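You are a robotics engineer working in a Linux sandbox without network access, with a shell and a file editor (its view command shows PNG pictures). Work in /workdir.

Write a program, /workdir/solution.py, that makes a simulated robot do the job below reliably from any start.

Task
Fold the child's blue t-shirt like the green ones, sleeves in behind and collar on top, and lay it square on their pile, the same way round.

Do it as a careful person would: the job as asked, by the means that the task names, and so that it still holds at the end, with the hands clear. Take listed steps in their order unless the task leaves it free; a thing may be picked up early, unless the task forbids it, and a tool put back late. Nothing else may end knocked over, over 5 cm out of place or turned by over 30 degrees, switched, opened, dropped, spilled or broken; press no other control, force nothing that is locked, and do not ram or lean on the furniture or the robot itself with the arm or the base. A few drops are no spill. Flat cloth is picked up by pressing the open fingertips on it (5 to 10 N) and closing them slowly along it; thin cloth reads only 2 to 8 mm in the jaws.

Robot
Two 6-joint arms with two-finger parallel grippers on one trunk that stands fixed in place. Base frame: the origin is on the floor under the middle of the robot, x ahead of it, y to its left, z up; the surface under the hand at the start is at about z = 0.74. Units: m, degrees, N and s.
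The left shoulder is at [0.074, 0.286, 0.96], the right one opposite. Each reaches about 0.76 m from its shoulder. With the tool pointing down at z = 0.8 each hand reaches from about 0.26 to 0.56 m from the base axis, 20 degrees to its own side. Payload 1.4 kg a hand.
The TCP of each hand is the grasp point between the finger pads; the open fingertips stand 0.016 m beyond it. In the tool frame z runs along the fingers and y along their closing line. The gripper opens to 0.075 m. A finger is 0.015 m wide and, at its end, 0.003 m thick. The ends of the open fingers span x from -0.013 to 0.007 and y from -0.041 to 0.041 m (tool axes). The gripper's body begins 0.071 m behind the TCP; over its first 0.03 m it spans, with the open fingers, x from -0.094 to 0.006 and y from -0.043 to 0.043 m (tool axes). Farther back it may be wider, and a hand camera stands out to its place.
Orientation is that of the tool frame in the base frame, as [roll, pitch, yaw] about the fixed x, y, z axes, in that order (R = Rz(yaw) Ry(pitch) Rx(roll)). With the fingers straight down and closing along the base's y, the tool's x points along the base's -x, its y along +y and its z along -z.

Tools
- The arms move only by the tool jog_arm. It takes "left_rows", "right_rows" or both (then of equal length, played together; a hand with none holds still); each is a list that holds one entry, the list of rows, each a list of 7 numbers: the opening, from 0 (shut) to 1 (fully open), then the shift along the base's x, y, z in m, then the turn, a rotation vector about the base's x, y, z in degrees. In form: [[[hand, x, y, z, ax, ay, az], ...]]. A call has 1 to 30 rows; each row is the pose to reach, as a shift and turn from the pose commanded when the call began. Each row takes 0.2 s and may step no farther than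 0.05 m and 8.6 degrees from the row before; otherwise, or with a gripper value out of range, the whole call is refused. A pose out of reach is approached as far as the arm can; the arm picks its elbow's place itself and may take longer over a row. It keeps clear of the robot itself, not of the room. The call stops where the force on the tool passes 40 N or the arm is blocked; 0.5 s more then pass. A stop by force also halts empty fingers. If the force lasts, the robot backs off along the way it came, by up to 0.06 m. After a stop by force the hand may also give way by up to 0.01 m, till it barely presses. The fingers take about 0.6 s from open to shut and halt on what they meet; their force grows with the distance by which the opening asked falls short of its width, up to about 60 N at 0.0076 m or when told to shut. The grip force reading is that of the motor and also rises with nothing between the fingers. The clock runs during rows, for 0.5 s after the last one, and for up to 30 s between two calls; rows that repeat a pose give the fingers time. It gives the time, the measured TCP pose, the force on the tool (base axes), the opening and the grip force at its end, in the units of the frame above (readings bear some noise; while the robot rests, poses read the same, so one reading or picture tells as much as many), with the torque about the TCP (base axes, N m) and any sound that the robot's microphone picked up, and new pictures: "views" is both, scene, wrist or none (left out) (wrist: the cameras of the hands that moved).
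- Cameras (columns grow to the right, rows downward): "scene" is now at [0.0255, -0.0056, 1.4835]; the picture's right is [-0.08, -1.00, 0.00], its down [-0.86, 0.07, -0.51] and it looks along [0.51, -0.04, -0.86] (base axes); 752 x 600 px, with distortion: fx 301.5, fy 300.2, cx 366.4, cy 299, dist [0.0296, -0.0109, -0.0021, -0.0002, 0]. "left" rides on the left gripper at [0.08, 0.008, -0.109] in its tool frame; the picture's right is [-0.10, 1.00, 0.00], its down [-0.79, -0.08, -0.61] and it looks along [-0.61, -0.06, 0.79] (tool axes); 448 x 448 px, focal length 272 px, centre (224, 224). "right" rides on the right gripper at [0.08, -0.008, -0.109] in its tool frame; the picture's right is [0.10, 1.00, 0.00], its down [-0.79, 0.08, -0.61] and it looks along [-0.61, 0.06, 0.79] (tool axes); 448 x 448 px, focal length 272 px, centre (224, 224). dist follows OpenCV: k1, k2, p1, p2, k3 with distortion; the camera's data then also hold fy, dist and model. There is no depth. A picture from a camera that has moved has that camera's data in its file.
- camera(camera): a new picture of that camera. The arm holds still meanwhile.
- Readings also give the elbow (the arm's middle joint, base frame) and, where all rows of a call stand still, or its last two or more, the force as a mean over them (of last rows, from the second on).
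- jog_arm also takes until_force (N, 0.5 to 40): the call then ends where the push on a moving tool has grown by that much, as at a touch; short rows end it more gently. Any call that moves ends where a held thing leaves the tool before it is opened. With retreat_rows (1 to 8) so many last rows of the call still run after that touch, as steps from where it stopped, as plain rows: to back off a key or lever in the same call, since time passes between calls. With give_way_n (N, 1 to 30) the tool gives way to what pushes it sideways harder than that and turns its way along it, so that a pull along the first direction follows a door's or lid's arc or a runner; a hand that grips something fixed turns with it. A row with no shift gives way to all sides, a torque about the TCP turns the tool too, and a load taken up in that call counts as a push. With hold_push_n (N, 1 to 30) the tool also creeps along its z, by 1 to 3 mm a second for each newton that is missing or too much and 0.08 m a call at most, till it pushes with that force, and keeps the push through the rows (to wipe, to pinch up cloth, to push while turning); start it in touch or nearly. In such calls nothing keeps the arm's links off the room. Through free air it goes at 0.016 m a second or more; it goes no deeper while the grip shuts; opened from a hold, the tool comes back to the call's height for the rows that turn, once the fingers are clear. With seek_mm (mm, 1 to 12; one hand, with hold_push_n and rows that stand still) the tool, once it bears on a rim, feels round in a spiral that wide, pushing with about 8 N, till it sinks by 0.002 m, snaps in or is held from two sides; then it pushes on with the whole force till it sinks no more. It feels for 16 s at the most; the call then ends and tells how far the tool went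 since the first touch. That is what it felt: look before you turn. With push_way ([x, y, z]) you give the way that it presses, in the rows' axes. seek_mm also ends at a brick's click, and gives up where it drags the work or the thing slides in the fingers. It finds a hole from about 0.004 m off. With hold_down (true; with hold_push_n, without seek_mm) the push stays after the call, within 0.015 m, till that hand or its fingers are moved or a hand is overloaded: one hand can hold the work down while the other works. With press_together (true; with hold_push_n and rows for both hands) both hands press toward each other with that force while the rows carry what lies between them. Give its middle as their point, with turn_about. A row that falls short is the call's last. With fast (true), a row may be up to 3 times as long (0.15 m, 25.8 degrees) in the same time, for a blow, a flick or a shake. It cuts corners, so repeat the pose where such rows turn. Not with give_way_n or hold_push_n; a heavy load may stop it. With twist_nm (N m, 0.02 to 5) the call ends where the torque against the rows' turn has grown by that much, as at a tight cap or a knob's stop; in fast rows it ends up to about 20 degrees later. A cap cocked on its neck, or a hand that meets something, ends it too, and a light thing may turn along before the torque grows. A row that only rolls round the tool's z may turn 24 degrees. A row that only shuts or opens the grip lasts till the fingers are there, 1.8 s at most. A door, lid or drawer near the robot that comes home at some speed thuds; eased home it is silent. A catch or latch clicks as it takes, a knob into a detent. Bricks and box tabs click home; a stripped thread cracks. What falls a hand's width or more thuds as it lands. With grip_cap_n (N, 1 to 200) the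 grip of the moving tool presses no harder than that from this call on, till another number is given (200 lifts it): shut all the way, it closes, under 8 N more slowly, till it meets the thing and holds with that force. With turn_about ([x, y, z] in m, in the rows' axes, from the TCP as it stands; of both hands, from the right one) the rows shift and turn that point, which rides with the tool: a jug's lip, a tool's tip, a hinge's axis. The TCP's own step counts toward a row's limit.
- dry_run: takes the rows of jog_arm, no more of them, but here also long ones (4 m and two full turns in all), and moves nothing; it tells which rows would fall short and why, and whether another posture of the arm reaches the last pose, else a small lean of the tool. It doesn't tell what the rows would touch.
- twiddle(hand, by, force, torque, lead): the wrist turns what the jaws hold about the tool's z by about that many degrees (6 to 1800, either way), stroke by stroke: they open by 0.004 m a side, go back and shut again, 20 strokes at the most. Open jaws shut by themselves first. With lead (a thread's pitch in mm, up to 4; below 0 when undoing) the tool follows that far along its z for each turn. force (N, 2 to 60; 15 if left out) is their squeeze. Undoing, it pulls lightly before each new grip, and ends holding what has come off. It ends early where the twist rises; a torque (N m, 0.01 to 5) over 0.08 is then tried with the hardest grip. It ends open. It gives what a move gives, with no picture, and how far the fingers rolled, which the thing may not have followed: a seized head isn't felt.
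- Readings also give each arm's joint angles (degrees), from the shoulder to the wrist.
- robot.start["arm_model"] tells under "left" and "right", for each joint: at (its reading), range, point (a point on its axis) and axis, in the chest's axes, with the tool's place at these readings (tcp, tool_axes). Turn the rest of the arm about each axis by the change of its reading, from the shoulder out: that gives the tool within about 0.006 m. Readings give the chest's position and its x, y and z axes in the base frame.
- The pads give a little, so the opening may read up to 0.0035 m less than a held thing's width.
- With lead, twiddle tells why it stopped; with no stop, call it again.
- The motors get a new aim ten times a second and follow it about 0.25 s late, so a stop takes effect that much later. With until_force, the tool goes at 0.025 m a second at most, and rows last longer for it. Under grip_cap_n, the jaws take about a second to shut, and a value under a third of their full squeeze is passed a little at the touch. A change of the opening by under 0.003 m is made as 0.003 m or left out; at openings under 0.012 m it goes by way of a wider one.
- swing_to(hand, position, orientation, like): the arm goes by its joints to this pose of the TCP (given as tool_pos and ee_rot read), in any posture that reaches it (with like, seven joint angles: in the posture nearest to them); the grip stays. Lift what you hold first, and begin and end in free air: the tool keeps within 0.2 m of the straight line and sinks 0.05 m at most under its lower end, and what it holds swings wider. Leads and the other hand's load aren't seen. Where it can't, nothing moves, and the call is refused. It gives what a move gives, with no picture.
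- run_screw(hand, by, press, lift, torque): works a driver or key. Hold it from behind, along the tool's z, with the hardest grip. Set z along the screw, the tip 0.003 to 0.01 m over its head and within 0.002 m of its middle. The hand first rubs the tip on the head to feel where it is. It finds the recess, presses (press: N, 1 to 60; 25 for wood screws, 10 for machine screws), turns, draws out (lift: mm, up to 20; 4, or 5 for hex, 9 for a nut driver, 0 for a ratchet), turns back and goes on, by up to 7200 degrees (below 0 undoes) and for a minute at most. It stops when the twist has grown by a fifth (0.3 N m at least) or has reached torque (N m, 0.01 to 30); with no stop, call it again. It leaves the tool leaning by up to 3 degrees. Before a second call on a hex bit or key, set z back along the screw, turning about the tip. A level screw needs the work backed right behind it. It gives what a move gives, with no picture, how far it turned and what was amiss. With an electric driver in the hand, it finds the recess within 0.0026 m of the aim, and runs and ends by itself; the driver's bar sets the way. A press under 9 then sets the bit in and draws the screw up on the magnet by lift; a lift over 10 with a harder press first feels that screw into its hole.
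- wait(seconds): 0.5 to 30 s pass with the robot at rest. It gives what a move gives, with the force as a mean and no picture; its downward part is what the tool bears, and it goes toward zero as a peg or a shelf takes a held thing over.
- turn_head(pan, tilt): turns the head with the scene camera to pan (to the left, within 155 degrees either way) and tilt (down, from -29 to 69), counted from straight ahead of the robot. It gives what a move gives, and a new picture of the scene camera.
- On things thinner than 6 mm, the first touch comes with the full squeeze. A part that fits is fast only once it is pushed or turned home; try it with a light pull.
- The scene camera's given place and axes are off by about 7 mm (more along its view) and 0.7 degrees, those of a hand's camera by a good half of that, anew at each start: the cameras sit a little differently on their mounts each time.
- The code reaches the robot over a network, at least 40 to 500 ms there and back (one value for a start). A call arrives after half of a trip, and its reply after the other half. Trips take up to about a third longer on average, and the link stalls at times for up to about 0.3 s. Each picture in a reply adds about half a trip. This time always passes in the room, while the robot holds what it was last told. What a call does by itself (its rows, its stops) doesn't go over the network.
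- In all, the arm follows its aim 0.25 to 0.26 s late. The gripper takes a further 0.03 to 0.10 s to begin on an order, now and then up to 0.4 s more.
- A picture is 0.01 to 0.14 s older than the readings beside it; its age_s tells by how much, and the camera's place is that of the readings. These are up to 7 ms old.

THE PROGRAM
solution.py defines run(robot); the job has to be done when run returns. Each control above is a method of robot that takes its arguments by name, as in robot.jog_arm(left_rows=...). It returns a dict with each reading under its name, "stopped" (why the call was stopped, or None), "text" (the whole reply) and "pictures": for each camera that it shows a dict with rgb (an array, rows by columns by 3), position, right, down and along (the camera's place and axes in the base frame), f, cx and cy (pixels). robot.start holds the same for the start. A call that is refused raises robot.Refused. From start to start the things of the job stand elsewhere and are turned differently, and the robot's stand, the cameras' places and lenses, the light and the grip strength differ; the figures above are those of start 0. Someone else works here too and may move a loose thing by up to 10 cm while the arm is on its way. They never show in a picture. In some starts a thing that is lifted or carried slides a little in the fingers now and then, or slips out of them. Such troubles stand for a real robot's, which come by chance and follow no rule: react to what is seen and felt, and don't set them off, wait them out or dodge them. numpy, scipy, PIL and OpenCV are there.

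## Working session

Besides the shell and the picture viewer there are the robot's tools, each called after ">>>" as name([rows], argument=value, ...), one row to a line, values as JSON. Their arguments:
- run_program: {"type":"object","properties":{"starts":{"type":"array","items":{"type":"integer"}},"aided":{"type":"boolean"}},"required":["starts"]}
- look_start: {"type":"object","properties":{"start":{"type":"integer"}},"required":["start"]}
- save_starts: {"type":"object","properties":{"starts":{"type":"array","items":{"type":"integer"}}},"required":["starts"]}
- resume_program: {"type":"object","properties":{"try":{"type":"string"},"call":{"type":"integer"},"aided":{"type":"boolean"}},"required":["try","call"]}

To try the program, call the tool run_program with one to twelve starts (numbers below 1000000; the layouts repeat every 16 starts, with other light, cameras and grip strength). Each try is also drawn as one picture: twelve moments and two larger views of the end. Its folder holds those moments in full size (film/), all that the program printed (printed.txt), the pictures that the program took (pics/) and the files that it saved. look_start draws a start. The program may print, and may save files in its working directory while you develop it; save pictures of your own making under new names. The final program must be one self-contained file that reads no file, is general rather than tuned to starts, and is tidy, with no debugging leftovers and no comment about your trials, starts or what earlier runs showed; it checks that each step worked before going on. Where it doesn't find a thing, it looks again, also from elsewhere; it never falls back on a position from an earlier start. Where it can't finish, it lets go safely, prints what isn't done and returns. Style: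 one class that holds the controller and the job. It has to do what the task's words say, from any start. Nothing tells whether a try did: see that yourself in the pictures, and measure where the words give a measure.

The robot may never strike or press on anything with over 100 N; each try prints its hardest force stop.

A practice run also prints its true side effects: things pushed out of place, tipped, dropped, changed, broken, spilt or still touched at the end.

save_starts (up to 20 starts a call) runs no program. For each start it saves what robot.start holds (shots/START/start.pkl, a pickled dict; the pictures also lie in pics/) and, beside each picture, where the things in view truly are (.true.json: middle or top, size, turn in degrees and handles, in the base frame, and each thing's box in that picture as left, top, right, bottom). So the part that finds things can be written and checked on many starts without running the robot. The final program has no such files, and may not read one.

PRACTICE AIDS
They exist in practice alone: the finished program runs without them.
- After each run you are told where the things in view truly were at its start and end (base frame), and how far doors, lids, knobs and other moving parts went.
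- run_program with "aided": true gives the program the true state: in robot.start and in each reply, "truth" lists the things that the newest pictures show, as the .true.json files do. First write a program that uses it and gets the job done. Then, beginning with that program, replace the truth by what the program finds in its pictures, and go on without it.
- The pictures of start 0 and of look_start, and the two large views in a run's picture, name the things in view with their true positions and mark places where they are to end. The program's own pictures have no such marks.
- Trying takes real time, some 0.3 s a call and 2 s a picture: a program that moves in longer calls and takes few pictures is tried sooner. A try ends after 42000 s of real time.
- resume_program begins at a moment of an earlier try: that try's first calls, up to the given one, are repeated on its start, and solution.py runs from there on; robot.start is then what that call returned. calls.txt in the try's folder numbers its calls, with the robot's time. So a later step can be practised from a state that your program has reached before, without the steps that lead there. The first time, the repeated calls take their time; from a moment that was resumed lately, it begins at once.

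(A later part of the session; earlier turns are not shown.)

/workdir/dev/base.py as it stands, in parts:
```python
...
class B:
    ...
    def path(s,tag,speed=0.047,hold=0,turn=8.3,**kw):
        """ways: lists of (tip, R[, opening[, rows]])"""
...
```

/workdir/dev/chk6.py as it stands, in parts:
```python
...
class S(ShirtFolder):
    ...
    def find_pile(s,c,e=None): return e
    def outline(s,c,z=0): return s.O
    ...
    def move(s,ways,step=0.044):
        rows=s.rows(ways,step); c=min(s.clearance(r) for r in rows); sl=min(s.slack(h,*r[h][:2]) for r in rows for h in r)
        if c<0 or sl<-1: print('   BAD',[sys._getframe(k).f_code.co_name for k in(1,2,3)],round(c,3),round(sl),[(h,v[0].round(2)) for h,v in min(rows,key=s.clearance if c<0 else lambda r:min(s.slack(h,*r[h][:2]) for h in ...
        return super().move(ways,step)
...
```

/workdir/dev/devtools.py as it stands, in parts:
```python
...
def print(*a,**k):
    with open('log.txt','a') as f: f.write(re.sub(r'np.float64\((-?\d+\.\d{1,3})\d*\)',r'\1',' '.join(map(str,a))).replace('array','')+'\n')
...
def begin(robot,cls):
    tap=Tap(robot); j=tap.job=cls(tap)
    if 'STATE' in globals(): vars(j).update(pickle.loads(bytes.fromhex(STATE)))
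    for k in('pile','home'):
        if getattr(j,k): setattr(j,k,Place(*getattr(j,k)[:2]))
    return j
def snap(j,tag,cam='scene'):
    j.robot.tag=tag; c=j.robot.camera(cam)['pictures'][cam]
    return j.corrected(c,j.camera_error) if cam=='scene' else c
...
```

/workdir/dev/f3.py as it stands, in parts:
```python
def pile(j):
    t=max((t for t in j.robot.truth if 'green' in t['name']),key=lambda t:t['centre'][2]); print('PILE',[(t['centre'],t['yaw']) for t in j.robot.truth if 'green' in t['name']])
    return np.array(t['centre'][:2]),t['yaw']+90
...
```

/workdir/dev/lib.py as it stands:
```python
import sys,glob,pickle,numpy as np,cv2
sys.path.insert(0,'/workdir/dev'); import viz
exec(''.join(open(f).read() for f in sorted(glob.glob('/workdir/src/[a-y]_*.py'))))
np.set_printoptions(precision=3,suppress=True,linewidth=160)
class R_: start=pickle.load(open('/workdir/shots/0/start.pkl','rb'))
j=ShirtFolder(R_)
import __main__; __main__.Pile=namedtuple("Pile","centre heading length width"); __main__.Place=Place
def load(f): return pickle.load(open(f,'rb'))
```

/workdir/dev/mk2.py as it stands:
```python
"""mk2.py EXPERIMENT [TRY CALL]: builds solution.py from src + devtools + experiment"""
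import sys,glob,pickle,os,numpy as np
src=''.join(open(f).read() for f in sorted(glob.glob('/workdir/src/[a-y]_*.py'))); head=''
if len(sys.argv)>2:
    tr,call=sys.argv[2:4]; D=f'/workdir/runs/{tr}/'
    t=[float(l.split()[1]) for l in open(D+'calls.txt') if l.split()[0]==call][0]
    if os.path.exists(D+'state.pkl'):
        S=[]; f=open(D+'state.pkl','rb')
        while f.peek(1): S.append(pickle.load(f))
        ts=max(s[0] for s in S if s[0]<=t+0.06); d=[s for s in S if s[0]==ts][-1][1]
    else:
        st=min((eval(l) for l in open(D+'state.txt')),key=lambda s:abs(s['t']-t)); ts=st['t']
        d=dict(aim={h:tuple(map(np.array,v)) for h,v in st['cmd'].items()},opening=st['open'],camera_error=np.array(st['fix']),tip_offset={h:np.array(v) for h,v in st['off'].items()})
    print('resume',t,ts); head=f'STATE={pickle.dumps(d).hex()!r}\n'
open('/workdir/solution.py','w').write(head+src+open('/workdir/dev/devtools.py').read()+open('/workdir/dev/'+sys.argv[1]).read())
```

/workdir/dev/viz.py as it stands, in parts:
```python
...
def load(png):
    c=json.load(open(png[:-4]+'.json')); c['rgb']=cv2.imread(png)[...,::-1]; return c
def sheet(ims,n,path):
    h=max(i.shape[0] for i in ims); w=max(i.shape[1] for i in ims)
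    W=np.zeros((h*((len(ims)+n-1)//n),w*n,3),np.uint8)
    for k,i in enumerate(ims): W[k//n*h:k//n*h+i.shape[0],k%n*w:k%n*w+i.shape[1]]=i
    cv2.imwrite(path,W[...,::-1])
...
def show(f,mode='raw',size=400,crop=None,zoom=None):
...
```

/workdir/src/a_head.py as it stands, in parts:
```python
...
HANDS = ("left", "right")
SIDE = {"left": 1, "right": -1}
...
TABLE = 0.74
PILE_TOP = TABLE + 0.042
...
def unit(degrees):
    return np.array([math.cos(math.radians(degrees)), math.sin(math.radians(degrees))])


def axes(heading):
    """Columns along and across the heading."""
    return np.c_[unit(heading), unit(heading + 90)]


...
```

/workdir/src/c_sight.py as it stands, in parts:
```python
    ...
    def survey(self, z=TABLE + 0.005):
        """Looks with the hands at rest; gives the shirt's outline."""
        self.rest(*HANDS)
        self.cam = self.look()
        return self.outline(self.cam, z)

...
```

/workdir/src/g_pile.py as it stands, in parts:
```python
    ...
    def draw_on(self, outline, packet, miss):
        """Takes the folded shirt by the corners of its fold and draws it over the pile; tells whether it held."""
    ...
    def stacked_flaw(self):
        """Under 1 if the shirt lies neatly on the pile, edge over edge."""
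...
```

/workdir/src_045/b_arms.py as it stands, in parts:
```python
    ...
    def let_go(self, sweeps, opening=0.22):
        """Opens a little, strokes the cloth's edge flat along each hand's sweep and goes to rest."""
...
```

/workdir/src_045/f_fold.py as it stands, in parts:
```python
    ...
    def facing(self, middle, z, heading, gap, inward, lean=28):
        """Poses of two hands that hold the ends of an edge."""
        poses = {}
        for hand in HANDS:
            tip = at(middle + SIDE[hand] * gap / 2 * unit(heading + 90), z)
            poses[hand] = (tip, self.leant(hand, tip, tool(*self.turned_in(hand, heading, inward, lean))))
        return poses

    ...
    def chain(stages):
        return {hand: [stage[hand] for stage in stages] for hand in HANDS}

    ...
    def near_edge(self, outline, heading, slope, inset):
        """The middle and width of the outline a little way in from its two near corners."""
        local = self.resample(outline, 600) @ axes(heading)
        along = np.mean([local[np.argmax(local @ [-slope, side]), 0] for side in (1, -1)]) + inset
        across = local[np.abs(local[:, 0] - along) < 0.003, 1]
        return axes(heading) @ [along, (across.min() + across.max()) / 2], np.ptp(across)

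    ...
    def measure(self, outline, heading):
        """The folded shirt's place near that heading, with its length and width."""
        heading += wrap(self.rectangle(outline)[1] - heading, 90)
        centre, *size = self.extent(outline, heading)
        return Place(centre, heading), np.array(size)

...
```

```bash
cd /workdir; cat > dev/w1gen.py <<'EOF'
"""w1gen.py TRY PIC BODY: experiment with the packet's outline embedded"""
import sys; sys.path.insert(0,'/workdir/dev')
from lib import *
c=load(glob.glob(f'/workdir/runs/{sys.argv[1]}/{sys.argv[2]}*')[0]); O=j.outline(c,TABLE+0.012)
open('/workdir/dev/w_exp.py','w').write(open('/workdir/dev/hdr.py').read()+f'O=np.array({O.round(4).tolist()})\n'+open('/workdir/dev/'+sys.argv[3]).read())
EOF
cat > dev/w1.py <<'EOF'
def run(robot):
    j=begin(robot,J)
    try:
        packet=j.measure(O,j.pile.heading)[0]; print(packet,j.pile)
        j.pinch=lambda *a: True
        def carry(way,step):
            for k in range(len(way['left'])):
                j.move({h:way[h][k:k+1] for h in HANDS},step); snap(j,f'mid{k}')
                if k in(1,2,3): snap(j,f'mid{k}','left')
            return True
        j.carry=carry
        j.draw_on(O,packet,0); j.survey(); print(j.find_pile(j.cam,j.pile)); j.stacked_flaw()
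    except Exception: print(traceback.format_exc())
EOF
python dev/w1gen.py 046_start108 p052 w1.py && python dev/mk2.py w_exp.py 046_start108 154; cat dev/viz.py | head -60
```

```text
resume 313.5 313.5
import numpy as np, cv2, pickle, json
def project(cam,P):
    d=np.asarray(P,float)-cam['position']
    z=d@np.array(cam['along']); x=d@np.array(cam['right'])/z; y=d@np.array(cam['down'])/z
    if 'dist' in cam:
        k1,k2,p1,p2,k3=cam['dist']; r2=np.minimum(x*x+y*y,4); g=1+k1*r2+k2*r2**2+k3*r2**3
        x,y=x*g+2*p1*x*y+p2*(r2+2*x*x),y*g+p1*(r2+2*y*y)+2*p2*x*y
    return np.stack([cam['cx']+cam['f']*x,cam['cy']+cam.get('fy',cam['f'])*y],-1)
def top(cam,z=0.742,res=0.002,xr=(-0.1,1.0),yr=(-0.9,0.8)):
    X,Y=np.meshgrid(np.arange(xr[1],xr[0],-res),np.arange(yr[1],yr[0],-res),indexing='ij')
    uv=project(cam,np.stack([X,Y,np.full_like(X,z)],-1)).astype(np.float32)
    return cv2.remap(np.ascontiguousarray(cam['rgb']),uv[...,0],uv[...,1],cv2.INTER_CUBIC), (lambda p:(int(round((yr[1]-p[1])/res)),int(round((xr[1]-p[0])/res))))
def load(png):
    c=json.load(open(png[:-4]+'.json')); c['rgb']=cv2.imread(png)[...,::-1]; return c
def sheet(ims,n,path):
    h=max(i.shape[0] for i in ims); w=max(i.shape[1] for i in ims)
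    W=np.zeros((h*((len(ims)+n-1)//n),w*n,3),np.uint8)
    for k,i in enumerate(ims): W[k//n*h:k//n*h+i.shape[0],k%n*w:k%n*w+i.shape[1]]=i
    cv2.imwrite(path,W[...,::-1])
COL=[(255,0,0),(255,140,0),(0,200,0),(0,255,255),(255,0,255)]
def keys(c):
    for t in c.get('truth',[]):
        if 'blue' in t['name']: return np.array(t['own_corners']+[t['neck']])
    return []
def show(f,mode='raw',size=400,crop=None,zoom=None):
    c=pickle.load(open(f,'rb')); K=keys(c)
    if mode=='top':
        if zoom:
            w=float(zoom); b=[t for t in c['truth'] if 'blue' in t['name']][0]; x,y=b['centre'][:2]
            im,px=top(c,z=b['centre'][2],res=w/size,xr=(x-w/2,x+w/2-1e-6),yr=(y-w/2,y+w/2-1e-6)); im=im.copy()
        else: im,px=top(c,res=0.75/size,xr=(0.15,0.9),yr=(-0.35,0.4) if crop is None else crop); im=im.copy()
        for k,col in zip(K,COL): cv2.circle(im,px(k),3,col,-1)
    else:
        im=np.ascontiguousarray(c['rgb']); o=np.zeros(2)
        if 'dist' in c:
            x0,y0,w=crop or (176,40,400); im=im[y0:y0+w,x0:x0+w]; o=np.array([x0,y0])
        k_=size/im.shape[0]; im=cv2.resize(im,None,fx=k_,fy=k_,interpolation=cv2.INTER_CUBIC)
        for k,col in zip(K,COL): cv2.circle(im,tuple(((project(c,k)-o)*k_).astype(int).tolist()),3,col,-1)
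        for h,t in c.get('tips',{}).items(): cv2.drawMarker(im,tuple(np.clip((project(c,t)-o)*k_,-1e4,1e4).astype(int).tolist()),(255,255,0),0,8)
    cv2.putText(im,f.split('/')[-2][-7:]+' '+f.split('/')[-1][:-4],(3,12),0,.42,(255,0,0),1)
    return im
if __name__=='__main__':
    import sys,glob
    n=int(sys.argv[1]); size=int(sys.argv[2]); ims=[]
    for a in sys.argv[3:]:
        mode='raw'
        if a.startswith('top:'): mode='top'; a=a[4:]
        for f in sorted(glob.glob(a)): ims.append(show(f,mode,size))
    sheet(ims,n,'/workdir/tmp/r.png')
```

>>> resume_program(try="046_start108", call=154, aided=true)

```text
start 108: the program ran to its end; ended at 333 s after 17 calls; force stops 0; side effects: guest pile was pushed out of place; picture: runs/047_start108/film.png
truly, at the start (base frame, m): blue t-shirt middle [0.433, -0.046, 0.766], its own corners (two of the hem, then the upper outer ends) [[0.452, -0.049, 0.741], [0.407, 0.0, 0.741], [0.378, 0.031, 0.745], [0.513, -0.105, 0.741]], the middle of its top edge [0.409, 0.066, 0.741], 24% lying open; folded green t-shirt middle [0.536, -0.441, 0.771], turned -117.0 degrees; folded green t-shirt middle [0.534, -0.432, 0.75], turned -120.0 degrees
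truly, at the end (base frame, m): blue t-shirt middle [0.332, -0.024, 0.795], its own corners (two of the hem, then the upper outer ends) [[0.413, -0.001, 0.796], [0.402, -0.023, 0.796], [0.353, 0.003, 0.789], [0.341, -0.049, 0.796]], the middle of its top edge [0.442, -0.015, 0.783], 27% lying open
```

```bash
cd /workdir; cut -c1-300 runs/047_start108/log.txt; python - <<'EOF'
import sys,glob; sys.path.insert(0,'dev'); import viz
ims=[viz.show(f,'raw',480,crop=(276,150,240)) for f in sorted(glob.glob('runs/047_start108/p*.pkl'))]
viz.sheet(ims,4,'tmp/r.png')
EOF
```

```text
Place(centre=([0.633, 0.014]), heading=6.755) Place(centre=([ 0.351, -0.017]), heading=10.648)
draw_on<g t=314.7 w=24 |l [0.535 0.081 0.776] e[ 3 -1  6] F[2 0 0] w6.7 |r [ 0.552 -0.073  0.773] e[3 2 3] F[-9 -2  0] w7.8
   pic1 truth [[0.686, 0.028, 0.757], [0.671, 0.002, 0.756], [0.628, 0.029, 0.75], [0.613, -0.018, 0.758], [0.719, 0.004, 0.742]] 0.24 0.799 [([0.351, -0.022], 9.0), ([0.351, -0.014], 6.0)]
draw_on<g t=316.6 w=58 |l [0.512 0.078 0.821] e[ 1 -1 -1] F[-8  3  0] w6.7 |r [ 0.533 -0.075  0.821] e[ 3  1 -1] F[7 1 0] w7.8
   pic2 truth [[0.643, 0.022, 0.754], [0.628, -0.002, 0.754], [0.583, 0.025, 0.752], [0.572, -0.023, 0.765], [0.68, -0.001, 0.742]] 0.21 0.847 [([0.351, -0.022], 9.0), ([0.351, -0.014], 6.0)]
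   pic3 truth [[0.643, 0.022, 0.754], [0.628, -0.002, 0.754], [0.583, 0.025, 0.752], [0.572, -0.023, 0.765], [0.68, -0.001, 0.742]] 0.21 0.847 [([0.351, -0.022], 9.0), ([0.351, -0.014], 6.0)]
draw_on<g t=319.2 w=103 |l [0.387 0.065 0.853] e[ 4 -3  1] F[ 6 -3 -1] w6.7 |r [ 0.415 -0.083  0.852] e[3 3 0] F[ 8  3 -1] w7.8
   pic4 truth [[0.513, 0.018, 0.754], [0.502, -0.008, 0.756], [0.466, 0.02, 0.78], [0.462, -0.029, 0.802], [0.547, 0.002, 0.742]] 0.2 0.878 [([0.351, -0.022], 9.0), ([0.351, -0.014], 6.0)]
   pic5 truth [[0.513, 0.018, 0.754], [0.502, -0.008, 0.756], [0.466, 0.02, 0.78], [0.462, -0.029, 0.802], [0.547, 0.002, 0.742]] 0.2 0.878 [([0.351, -0.022], 9.0), ([0.351, -0.014], 6.0)]
draw_on<g t=321.5 w=134 |l [0.309 0.049 0.844] e[ 4 -5  2] F[ 6 -4  0] w6.7 |r [ 0.337 -0.096  0.843] e[3 5 1] F[ 6  2 -1] w7.8
   pic6 truth [[0.461, 0.008, 0.791], [0.451, -0.014, 0.794], [0.401, 0.012, 0.79], [0.391, -0.041, 0.8], [0.484, -0.007, 0.767]] 0.23 0.87 [([0.341, -0.024], 9.0), ([0.348, -0.014], 6.0)]
   pic7 truth [[0.461, 0.007, 0.791], [0.451, -0.014, 0.794], [0.401, 0.012, 0.79], [0.391, -0.041, 0.8], [0.483, -0.007, 0.766]] 0.23 0.87 [([0.341, -0.024], 9.0), ([0.348, -0.014], 6.0)]
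draw_on<g t=323.7 w=164 |l [0.253 0.037 0.82 ] e[ 5 -6  3] F[ 2 -1  0] w6.7 |r [ 0.281 -0.106  0.82 ] e[3 5 3] F[2 0 0] w7.8
   pic8 truth [[0.413, -0.001, 0.797], [0.403, -0.023, 0.796], [0.354, 0.003, 0.789], [0.341, -0.049, 0.795], [0.443, -0.016, 0.784]] 0.24 0.847 [([0.341, -0.024], 9.0), ([0.348, -0.014], 6.0)]
draw_on<g t=325.1 w=184 |l [0.251 0.036 0.8  ] e[ 5 -7  6] F[-1  2  4] w6.7 |r [ 0.278 -0.108  0.799] e[4 4 5] F[-1  2  3] w7.8
   pic9 truth [[0.412, 0.0, 0.796], [0.402, -0.023, 0.796], [0.353, 0.003, 0.789], [0.34, -0.049, 0.795], [0.441, -0.015, 0.784]] 0.24 0.827 [([0.341, -0.024], 9.0), ([0.348, -0.014], 6.0)]
let_go<draw_on t=332.3 w=224 |l [0.2  0.55 0.98] e[0 0 0] F[-1 -6 -4] w33.6 |r [ 0.2   -0.549  0.981] e[0 1 1] F[-2  3 -1] w33.9
DRAW_ON  True
   pic10 truth [[0.413, -0.001, 0.796], [0.402, -0.023, 0.796], [0.353, 0.003, 0.789], [0.341, -0.049, 0.796], [0.442, -0.015, 0.783]] 0.27 0.815 []
Place(centre=([ 0.351, -0.018]), heading=9.181)
FLAW  0.5527513070653428
STACKED_FLAW  0.7941984003997765
```

View /workdir/tmp/r.png

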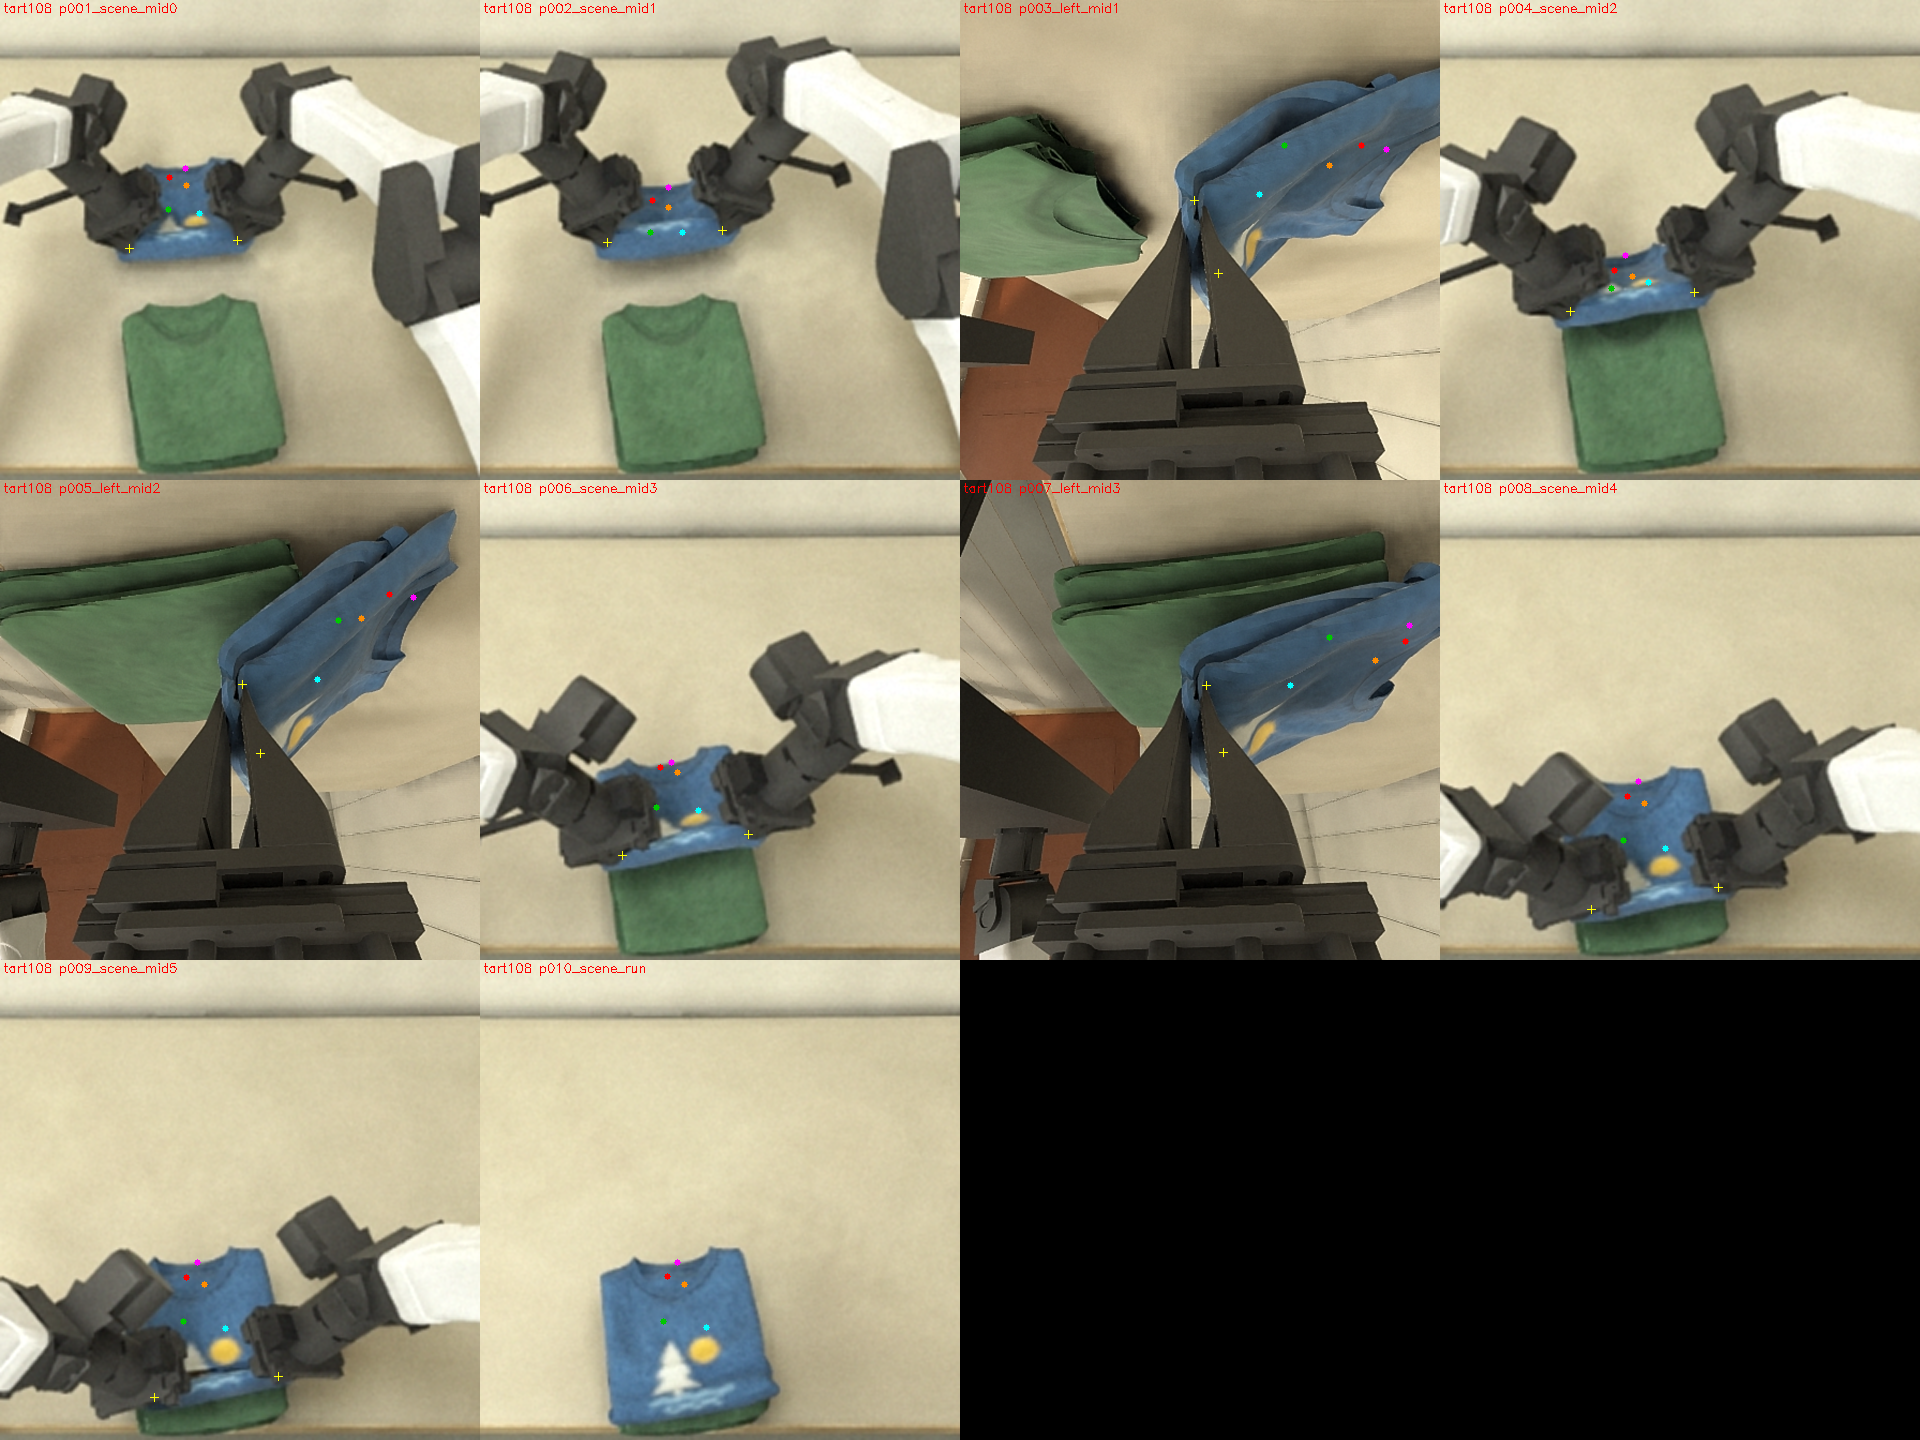

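```bash
cd /workdir; cat > dev/w2.py <<'EOF'
def run(robot):
    j=begin(robot,J)
    try:
        self=j; packet=j.measure(O,j.pile.heading)[0]; print(packet,j.pile)
        along, across = axes(packet.heading).T
        start, width = self.near_edge(O, packet.heading, 1, 0.008)
        gap = width - 0.036
        ahead, heading = unit(self.pile.heading), self.pile.heading
        end = self.pile.centre + axes(heading) @ ((start - packet.centre) @ axes(packet.heading))
        way = self.chain([self.facing(middle, z, heading, gap, 90) for middle, z, heading in [
            (start, TABLE + 0.03, packet.heading), (start - FIRST[0] * along, PILE_TOP + FIRST[1], packet.heading)]+
            [(end + a * ahead, PILE_TOP + z, heading) for a,z in PATH]])
        j.carry(way,STEP); snap(j,'held'); snap(j,'held','left'); snap(j,'held','right')
        self.let_go({hand: 0.02 * SIDE[hand] * across - 0.005 * ahead for hand in HANDS}, 0.45)
        j.survey(); print(j.find_pile(j.cam,j.pile)); j.stacked_flaw()
    except Exception: print(traceback.format_exc())
EOF
cat > dev/w2.sh <<'EOF'
cd /workdir; python dev/w1gen.py $1 $2 w2.py && echo "$4" >> dev/w_exp.py && python dev/mk2.py w_exp.py $1 $3
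EOF
bash dev/w2.sh 046_start108 p052 154 "FIRST=(0.04,0.07);PATH=[(0.17,0.125),(0.11,0.12),(0.05,0.085),(0.003,0.035),(0,0.012)];STEP=0.027"
```

```text
resume 313.5 313.5
```

>>> resume_program(try="046_start108", call=154, aided=true)

```text
start 108: the program ran to its end; ended at 327 s after 6 calls; force stops 0; side effects: guest pile was pushed out of place; picture: runs/048_start108/film.png
truly, at the start (base frame, m): blue t-shirt middle [0.433, -0.046, 0.766], its own corners (two of the hem, then the upper outer ends) [[0.452, -0.049, 0.741], [0.407, 0.0, 0.741], [0.378, 0.031, 0.745], [0.513, -0.105, 0.741]], the middle of its top edge [0.409, 0.066, 0.741], 24% lying open; folded green t-shirt middle [0.536, -0.441, 0.771], turned -117.0 degrees; folded green t-shirt middle [0.534, -0.432, 0.75], turned -120.0 degrees
truly, at the end (base frame, m): blue t-shirt middle [0.333, -0.024, 0.795], its own corners (two of the hem, then the upper outer ends) [[0.411, -0.002, 0.799], [0.403, -0.022, 0.797], [0.356, 0.003, 0.79], [0.346, -0.047, 0.799]], the middle of its top edge [0.444, -0.013, 0.783], 27% lying open
```

```bash
cd /workdir; cut -c1-300 runs/048_start108/log.txt; bash dev/w2.sh 046_start108 p052 154 "FIRST=(0.02,0.04);PATH=[(0.14,0.07),(0.06,0.06),(0.003,0.035),(0,0.012)];STEP=0.027"
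```

```text
Place(centre=([0.633, 0.014]), heading=6.755) Place(centre=([ 0.351, -0.017]), heading=10.648)
run<<module> t=318.4 w=73 |l [0.25  0.034 0.801] e[ 5 -8  7] F[0 1 3] w6.7 |r [ 0.279 -0.108  0.799] e[5 4 5] F[0 0 2] w7.8
   pic1 truth [[0.41, -0.001, 0.799], [0.403, -0.022, 0.798], [0.355, 0.003, 0.79], [0.345, -0.047, 0.799], [0.443, -0.013, 0.784]] 0.25 0.827 [([0.351, -0.022], 9.0), ([0.351, -0.014], 6.0)]
   pic2 truth [[0.41, -0.001, 0.799], [0.403, -0.022, 0.798], [0.355, 0.003, 0.79], [0.345, -0.047, 0.799], [0.443, -0.013, 0.784]] 0.25 0.827 [([0.351, -0.022], 9.0), ([0.351, -0.014], 6.0)]
   pic3 truth [[0.41, -0.001, 0.799], [0.403, -0.022, 0.798], [0.355, 0.003, 0.79], [0.345, -0.047, 0.799], [0.443, -0.013, 0.784]] 0.25 0.827 [([0.351, -0.022], 9.0), ([0.351, -0.014], 6.0)]
let_go<run t=326.4 w=128 |l [0.201 0.549 0.979] e[ 1 -1 -1] F[-3 -4 -5] w33.6 |r [ 0.202 -0.549  0.981] e[2 1 1] F[-1  3 -2] w33.9
   pic4 truth [[0.411, -0.002, 0.799], [0.403, -0.022, 0.797], [0.356, 0.003, 0.79], [0.346, -0.047, 0.799], [0.444, -0.013, 0.783]] 0.27 0.815 []
Place(centre=([ 0.354, -0.018]), heading=10.915)
FLAW  0.518490050562922
STACKED_FLAW  0.6554424554405219
resume 313.5 313.5
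```

>>> resume_program(try="046_start108", call=154, aided=true)

```text
start 108: the program ran to its end; ended at 326 s after 6 calls; force stops 0; side effects: guest pile was pushed out of place; picture: runs/049_start108/film.png
truly, at the start (base frame, m): blue t-shirt middle [0.433, -0.046, 0.766], its own corners (two of the hem, then the upper outer ends) [[0.452, -0.049, 0.741], [0.407, 0.0, 0.741], [0.378, 0.031, 0.745], [0.513, -0.105, 0.741]], the middle of its top edge [0.409, 0.066, 0.741], 24% lying open; folded green t-shirt middle [0.536, -0.441, 0.771], turned -117.0 degrees; folded green t-shirt middle [0.534, -0.432, 0.75], turned -120.0 degrees
truly, at the end (base frame, m): blue t-shirt middle [0.334, -0.024, 0.795], its own corners (two of the hem, then the upper outer ends) [[0.415, 0.001, 0.796], [0.405, -0.022, 0.796], [0.356, 0.004, 0.79], [0.343, -0.049, 0.795]], the middle of its top edge [0.444, -0.014, 0.784], 27% lying open
```

```bash
cd /workdir; cut -c1-300 runs/049_start108/log.txt; bash dev/w2.sh 046_start108 p052 154 "FIRST=(0.05,0.09);PATH=[(0.17,0.16),(0.12,0.155),(0.05,0.1),(0.003,0.035),(0,0.012)];STEP=0.027"
```

```text
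Place(centre=([0.633, 0.014]), heading=6.755) Place(centre=([ 0.351, -0.017]), heading=10.648)
run<<module> t=317.8 w=61 |l [0.251 0.035 0.801] e[ 5 -7  7] F[0 1 4] w6.7 |r [ 0.279 -0.107  0.798] e[5 5 4] F[1 1 2] w7.8
   pic1 truth [[0.414, 0.001, 0.796], [0.405, -0.022, 0.797], [0.355, 0.004, 0.79], [0.343, -0.049, 0.795], [0.443, -0.014, 0.785]] 0.24 0.826 [([0.327, -0.026], 8.0), ([0.349, -0.014], 6.0)]
   pic2 truth [[0.414, 0.001, 0.796], [0.405, -0.022, 0.797], [0.355, 0.004, 0.79], [0.343, -0.049, 0.795], [0.443, -0.014, 0.785]] 0.24 0.826 [([0.327, -0.026], 8.0), ([0.349, -0.014], 6.0)]
   pic3 truth [[0.414, 0.001, 0.796], [0.405, -0.022, 0.797], [0.355, 0.004, 0.79], [0.343, -0.049, 0.795], [0.443, -0.014, 0.785]] 0.24 0.826 [([0.327, -0.026], 8.0), ([0.349, -0.014], 6.0)]
let_go<run t=325.8 w=119 |l [0.201 0.55  0.979] e[ 1  0 -1] F[ 1 -1 -1] w33.6 |r [ 0.202 -0.549  0.981] e[2 1 1] F[-1  5 -3] w33.9
   pic4 truth [[0.415, 0.001, 0.796], [0.405, -0.022, 0.796], [0.356, 0.004, 0.79], [0.343, -0.049, 0.795], [0.444, -0.014, 0.784]] 0.27 0.815 []
Place(centre=([ 0.341, -0.02 ]), heading=9.662)
FLAW  0.57193595
STACKED_FLAW  0.6728117185612281
resume 313.5 313.5
```

>>> resume_program(try="046_start108", call=154, aided=true)

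```text
start 108: the program ran to its end; ended at 327 s after 6 calls; force stops 0; side effects: guest pile was pushed out of place; picture: runs/050_start108/film.png
truly, at the start (base frame, m): blue t-shirt middle [0.433, -0.046, 0.766], its own corners (two of the hem, then the upper outer ends) [[0.452, -0.049, 0.741], [0.407, 0.0, 0.741], [0.378, 0.031, 0.745], [0.513, -0.105, 0.741]], the middle of its top edge [0.409, 0.066, 0.741], 24% lying open; folded green t-shirt middle [0.536, -0.441, 0.771], turned -117.0 degrees; folded green t-shirt middle [0.534, -0.432, 0.75], turned -120.0 degrees
truly, at the end (base frame, m): blue t-shirt middle [0.334, -0.025, 0.795], its own corners (two of the hem, then the upper outer ends) [[0.412, -0.008, 0.798], [0.403, -0.022, 0.796], [0.358, 0.003, 0.79], [0.349, -0.046, 0.799]], the middle of its top edge [0.445, -0.013, 0.783], 28% lying open
```

```bash
cd /workdir; cut -c1-300 runs/050_start108/log.txt; python - <<'EOF'
import sys,glob; sys.path.insert(0,'dev'); import viz
ims=[viz.show(f,'raw',420,crop=(276,190,200)) for r in('049','048','050') for f in sorted(glob.glob(f'runs/{r}_start108/p*.pkl'))]
viz.sheet(ims,4,'tmp/r.png')
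EOF
```

```text
Place(centre=([0.633, 0.014]), heading=6.755) Place(centre=([ 0.351, -0.017]), heading=10.648)
run<<module> t=318.5 w=71 |l [0.251 0.035 0.801] e[ 5 -7  7] F[ 3 -2  1] w6.7 |r [ 0.279 -0.107  0.799] e[4 5 5] F[-1  0  3] w7.8
   pic1 truth [[0.411, -0.007, 0.798], [0.403, -0.022, 0.796], [0.358, 0.003, 0.79], [0.348, -0.046, 0.799], [0.444, -0.012, 0.784]] 0.25 0.827 [([0.351, -0.022], 9.0), ([0.351, -0.014], 6.0)]
   pic2 truth [[0.411, -0.007, 0.798], [0.403, -0.022, 0.796], [0.358, 0.003, 0.79], [0.348, -0.046, 0.799], [0.444, -0.012, 0.784]] 0.25 0.827 [([0.351, -0.022], 9.0), ([0.351, -0.014], 6.0)]
   pic3 truth [[0.411, -0.007, 0.798], [0.403, -0.022, 0.796], [0.358, 0.003, 0.79], [0.348, -0.046, 0.799], [0.444, -0.012, 0.784]] 0.25 0.827 [([0.351, -0.022], 9.0), ([0.351, -0.014], 6.0)]
let_go<run t=326.5 w=126 |l [0.2   0.549 0.98 ] e[ 0 -1  0] F[-1 -4 -4] w33.6 |r [ 0.202 -0.549  0.981] e[2 1 1] F[-1  3 -2] w33.9
   pic4 truth [[0.412, -0.008, 0.798], [0.403, -0.022, 0.796], [0.358, 0.003, 0.79], [0.349, -0.046, 0.799], [0.445, -0.013, 0.783]] 0.28 0.815 []
Place(centre=([ 0.354, -0.019]), heading=11.348)
FLAW  0.52987933
STACKED_FLAW  0.6554424554405219
```

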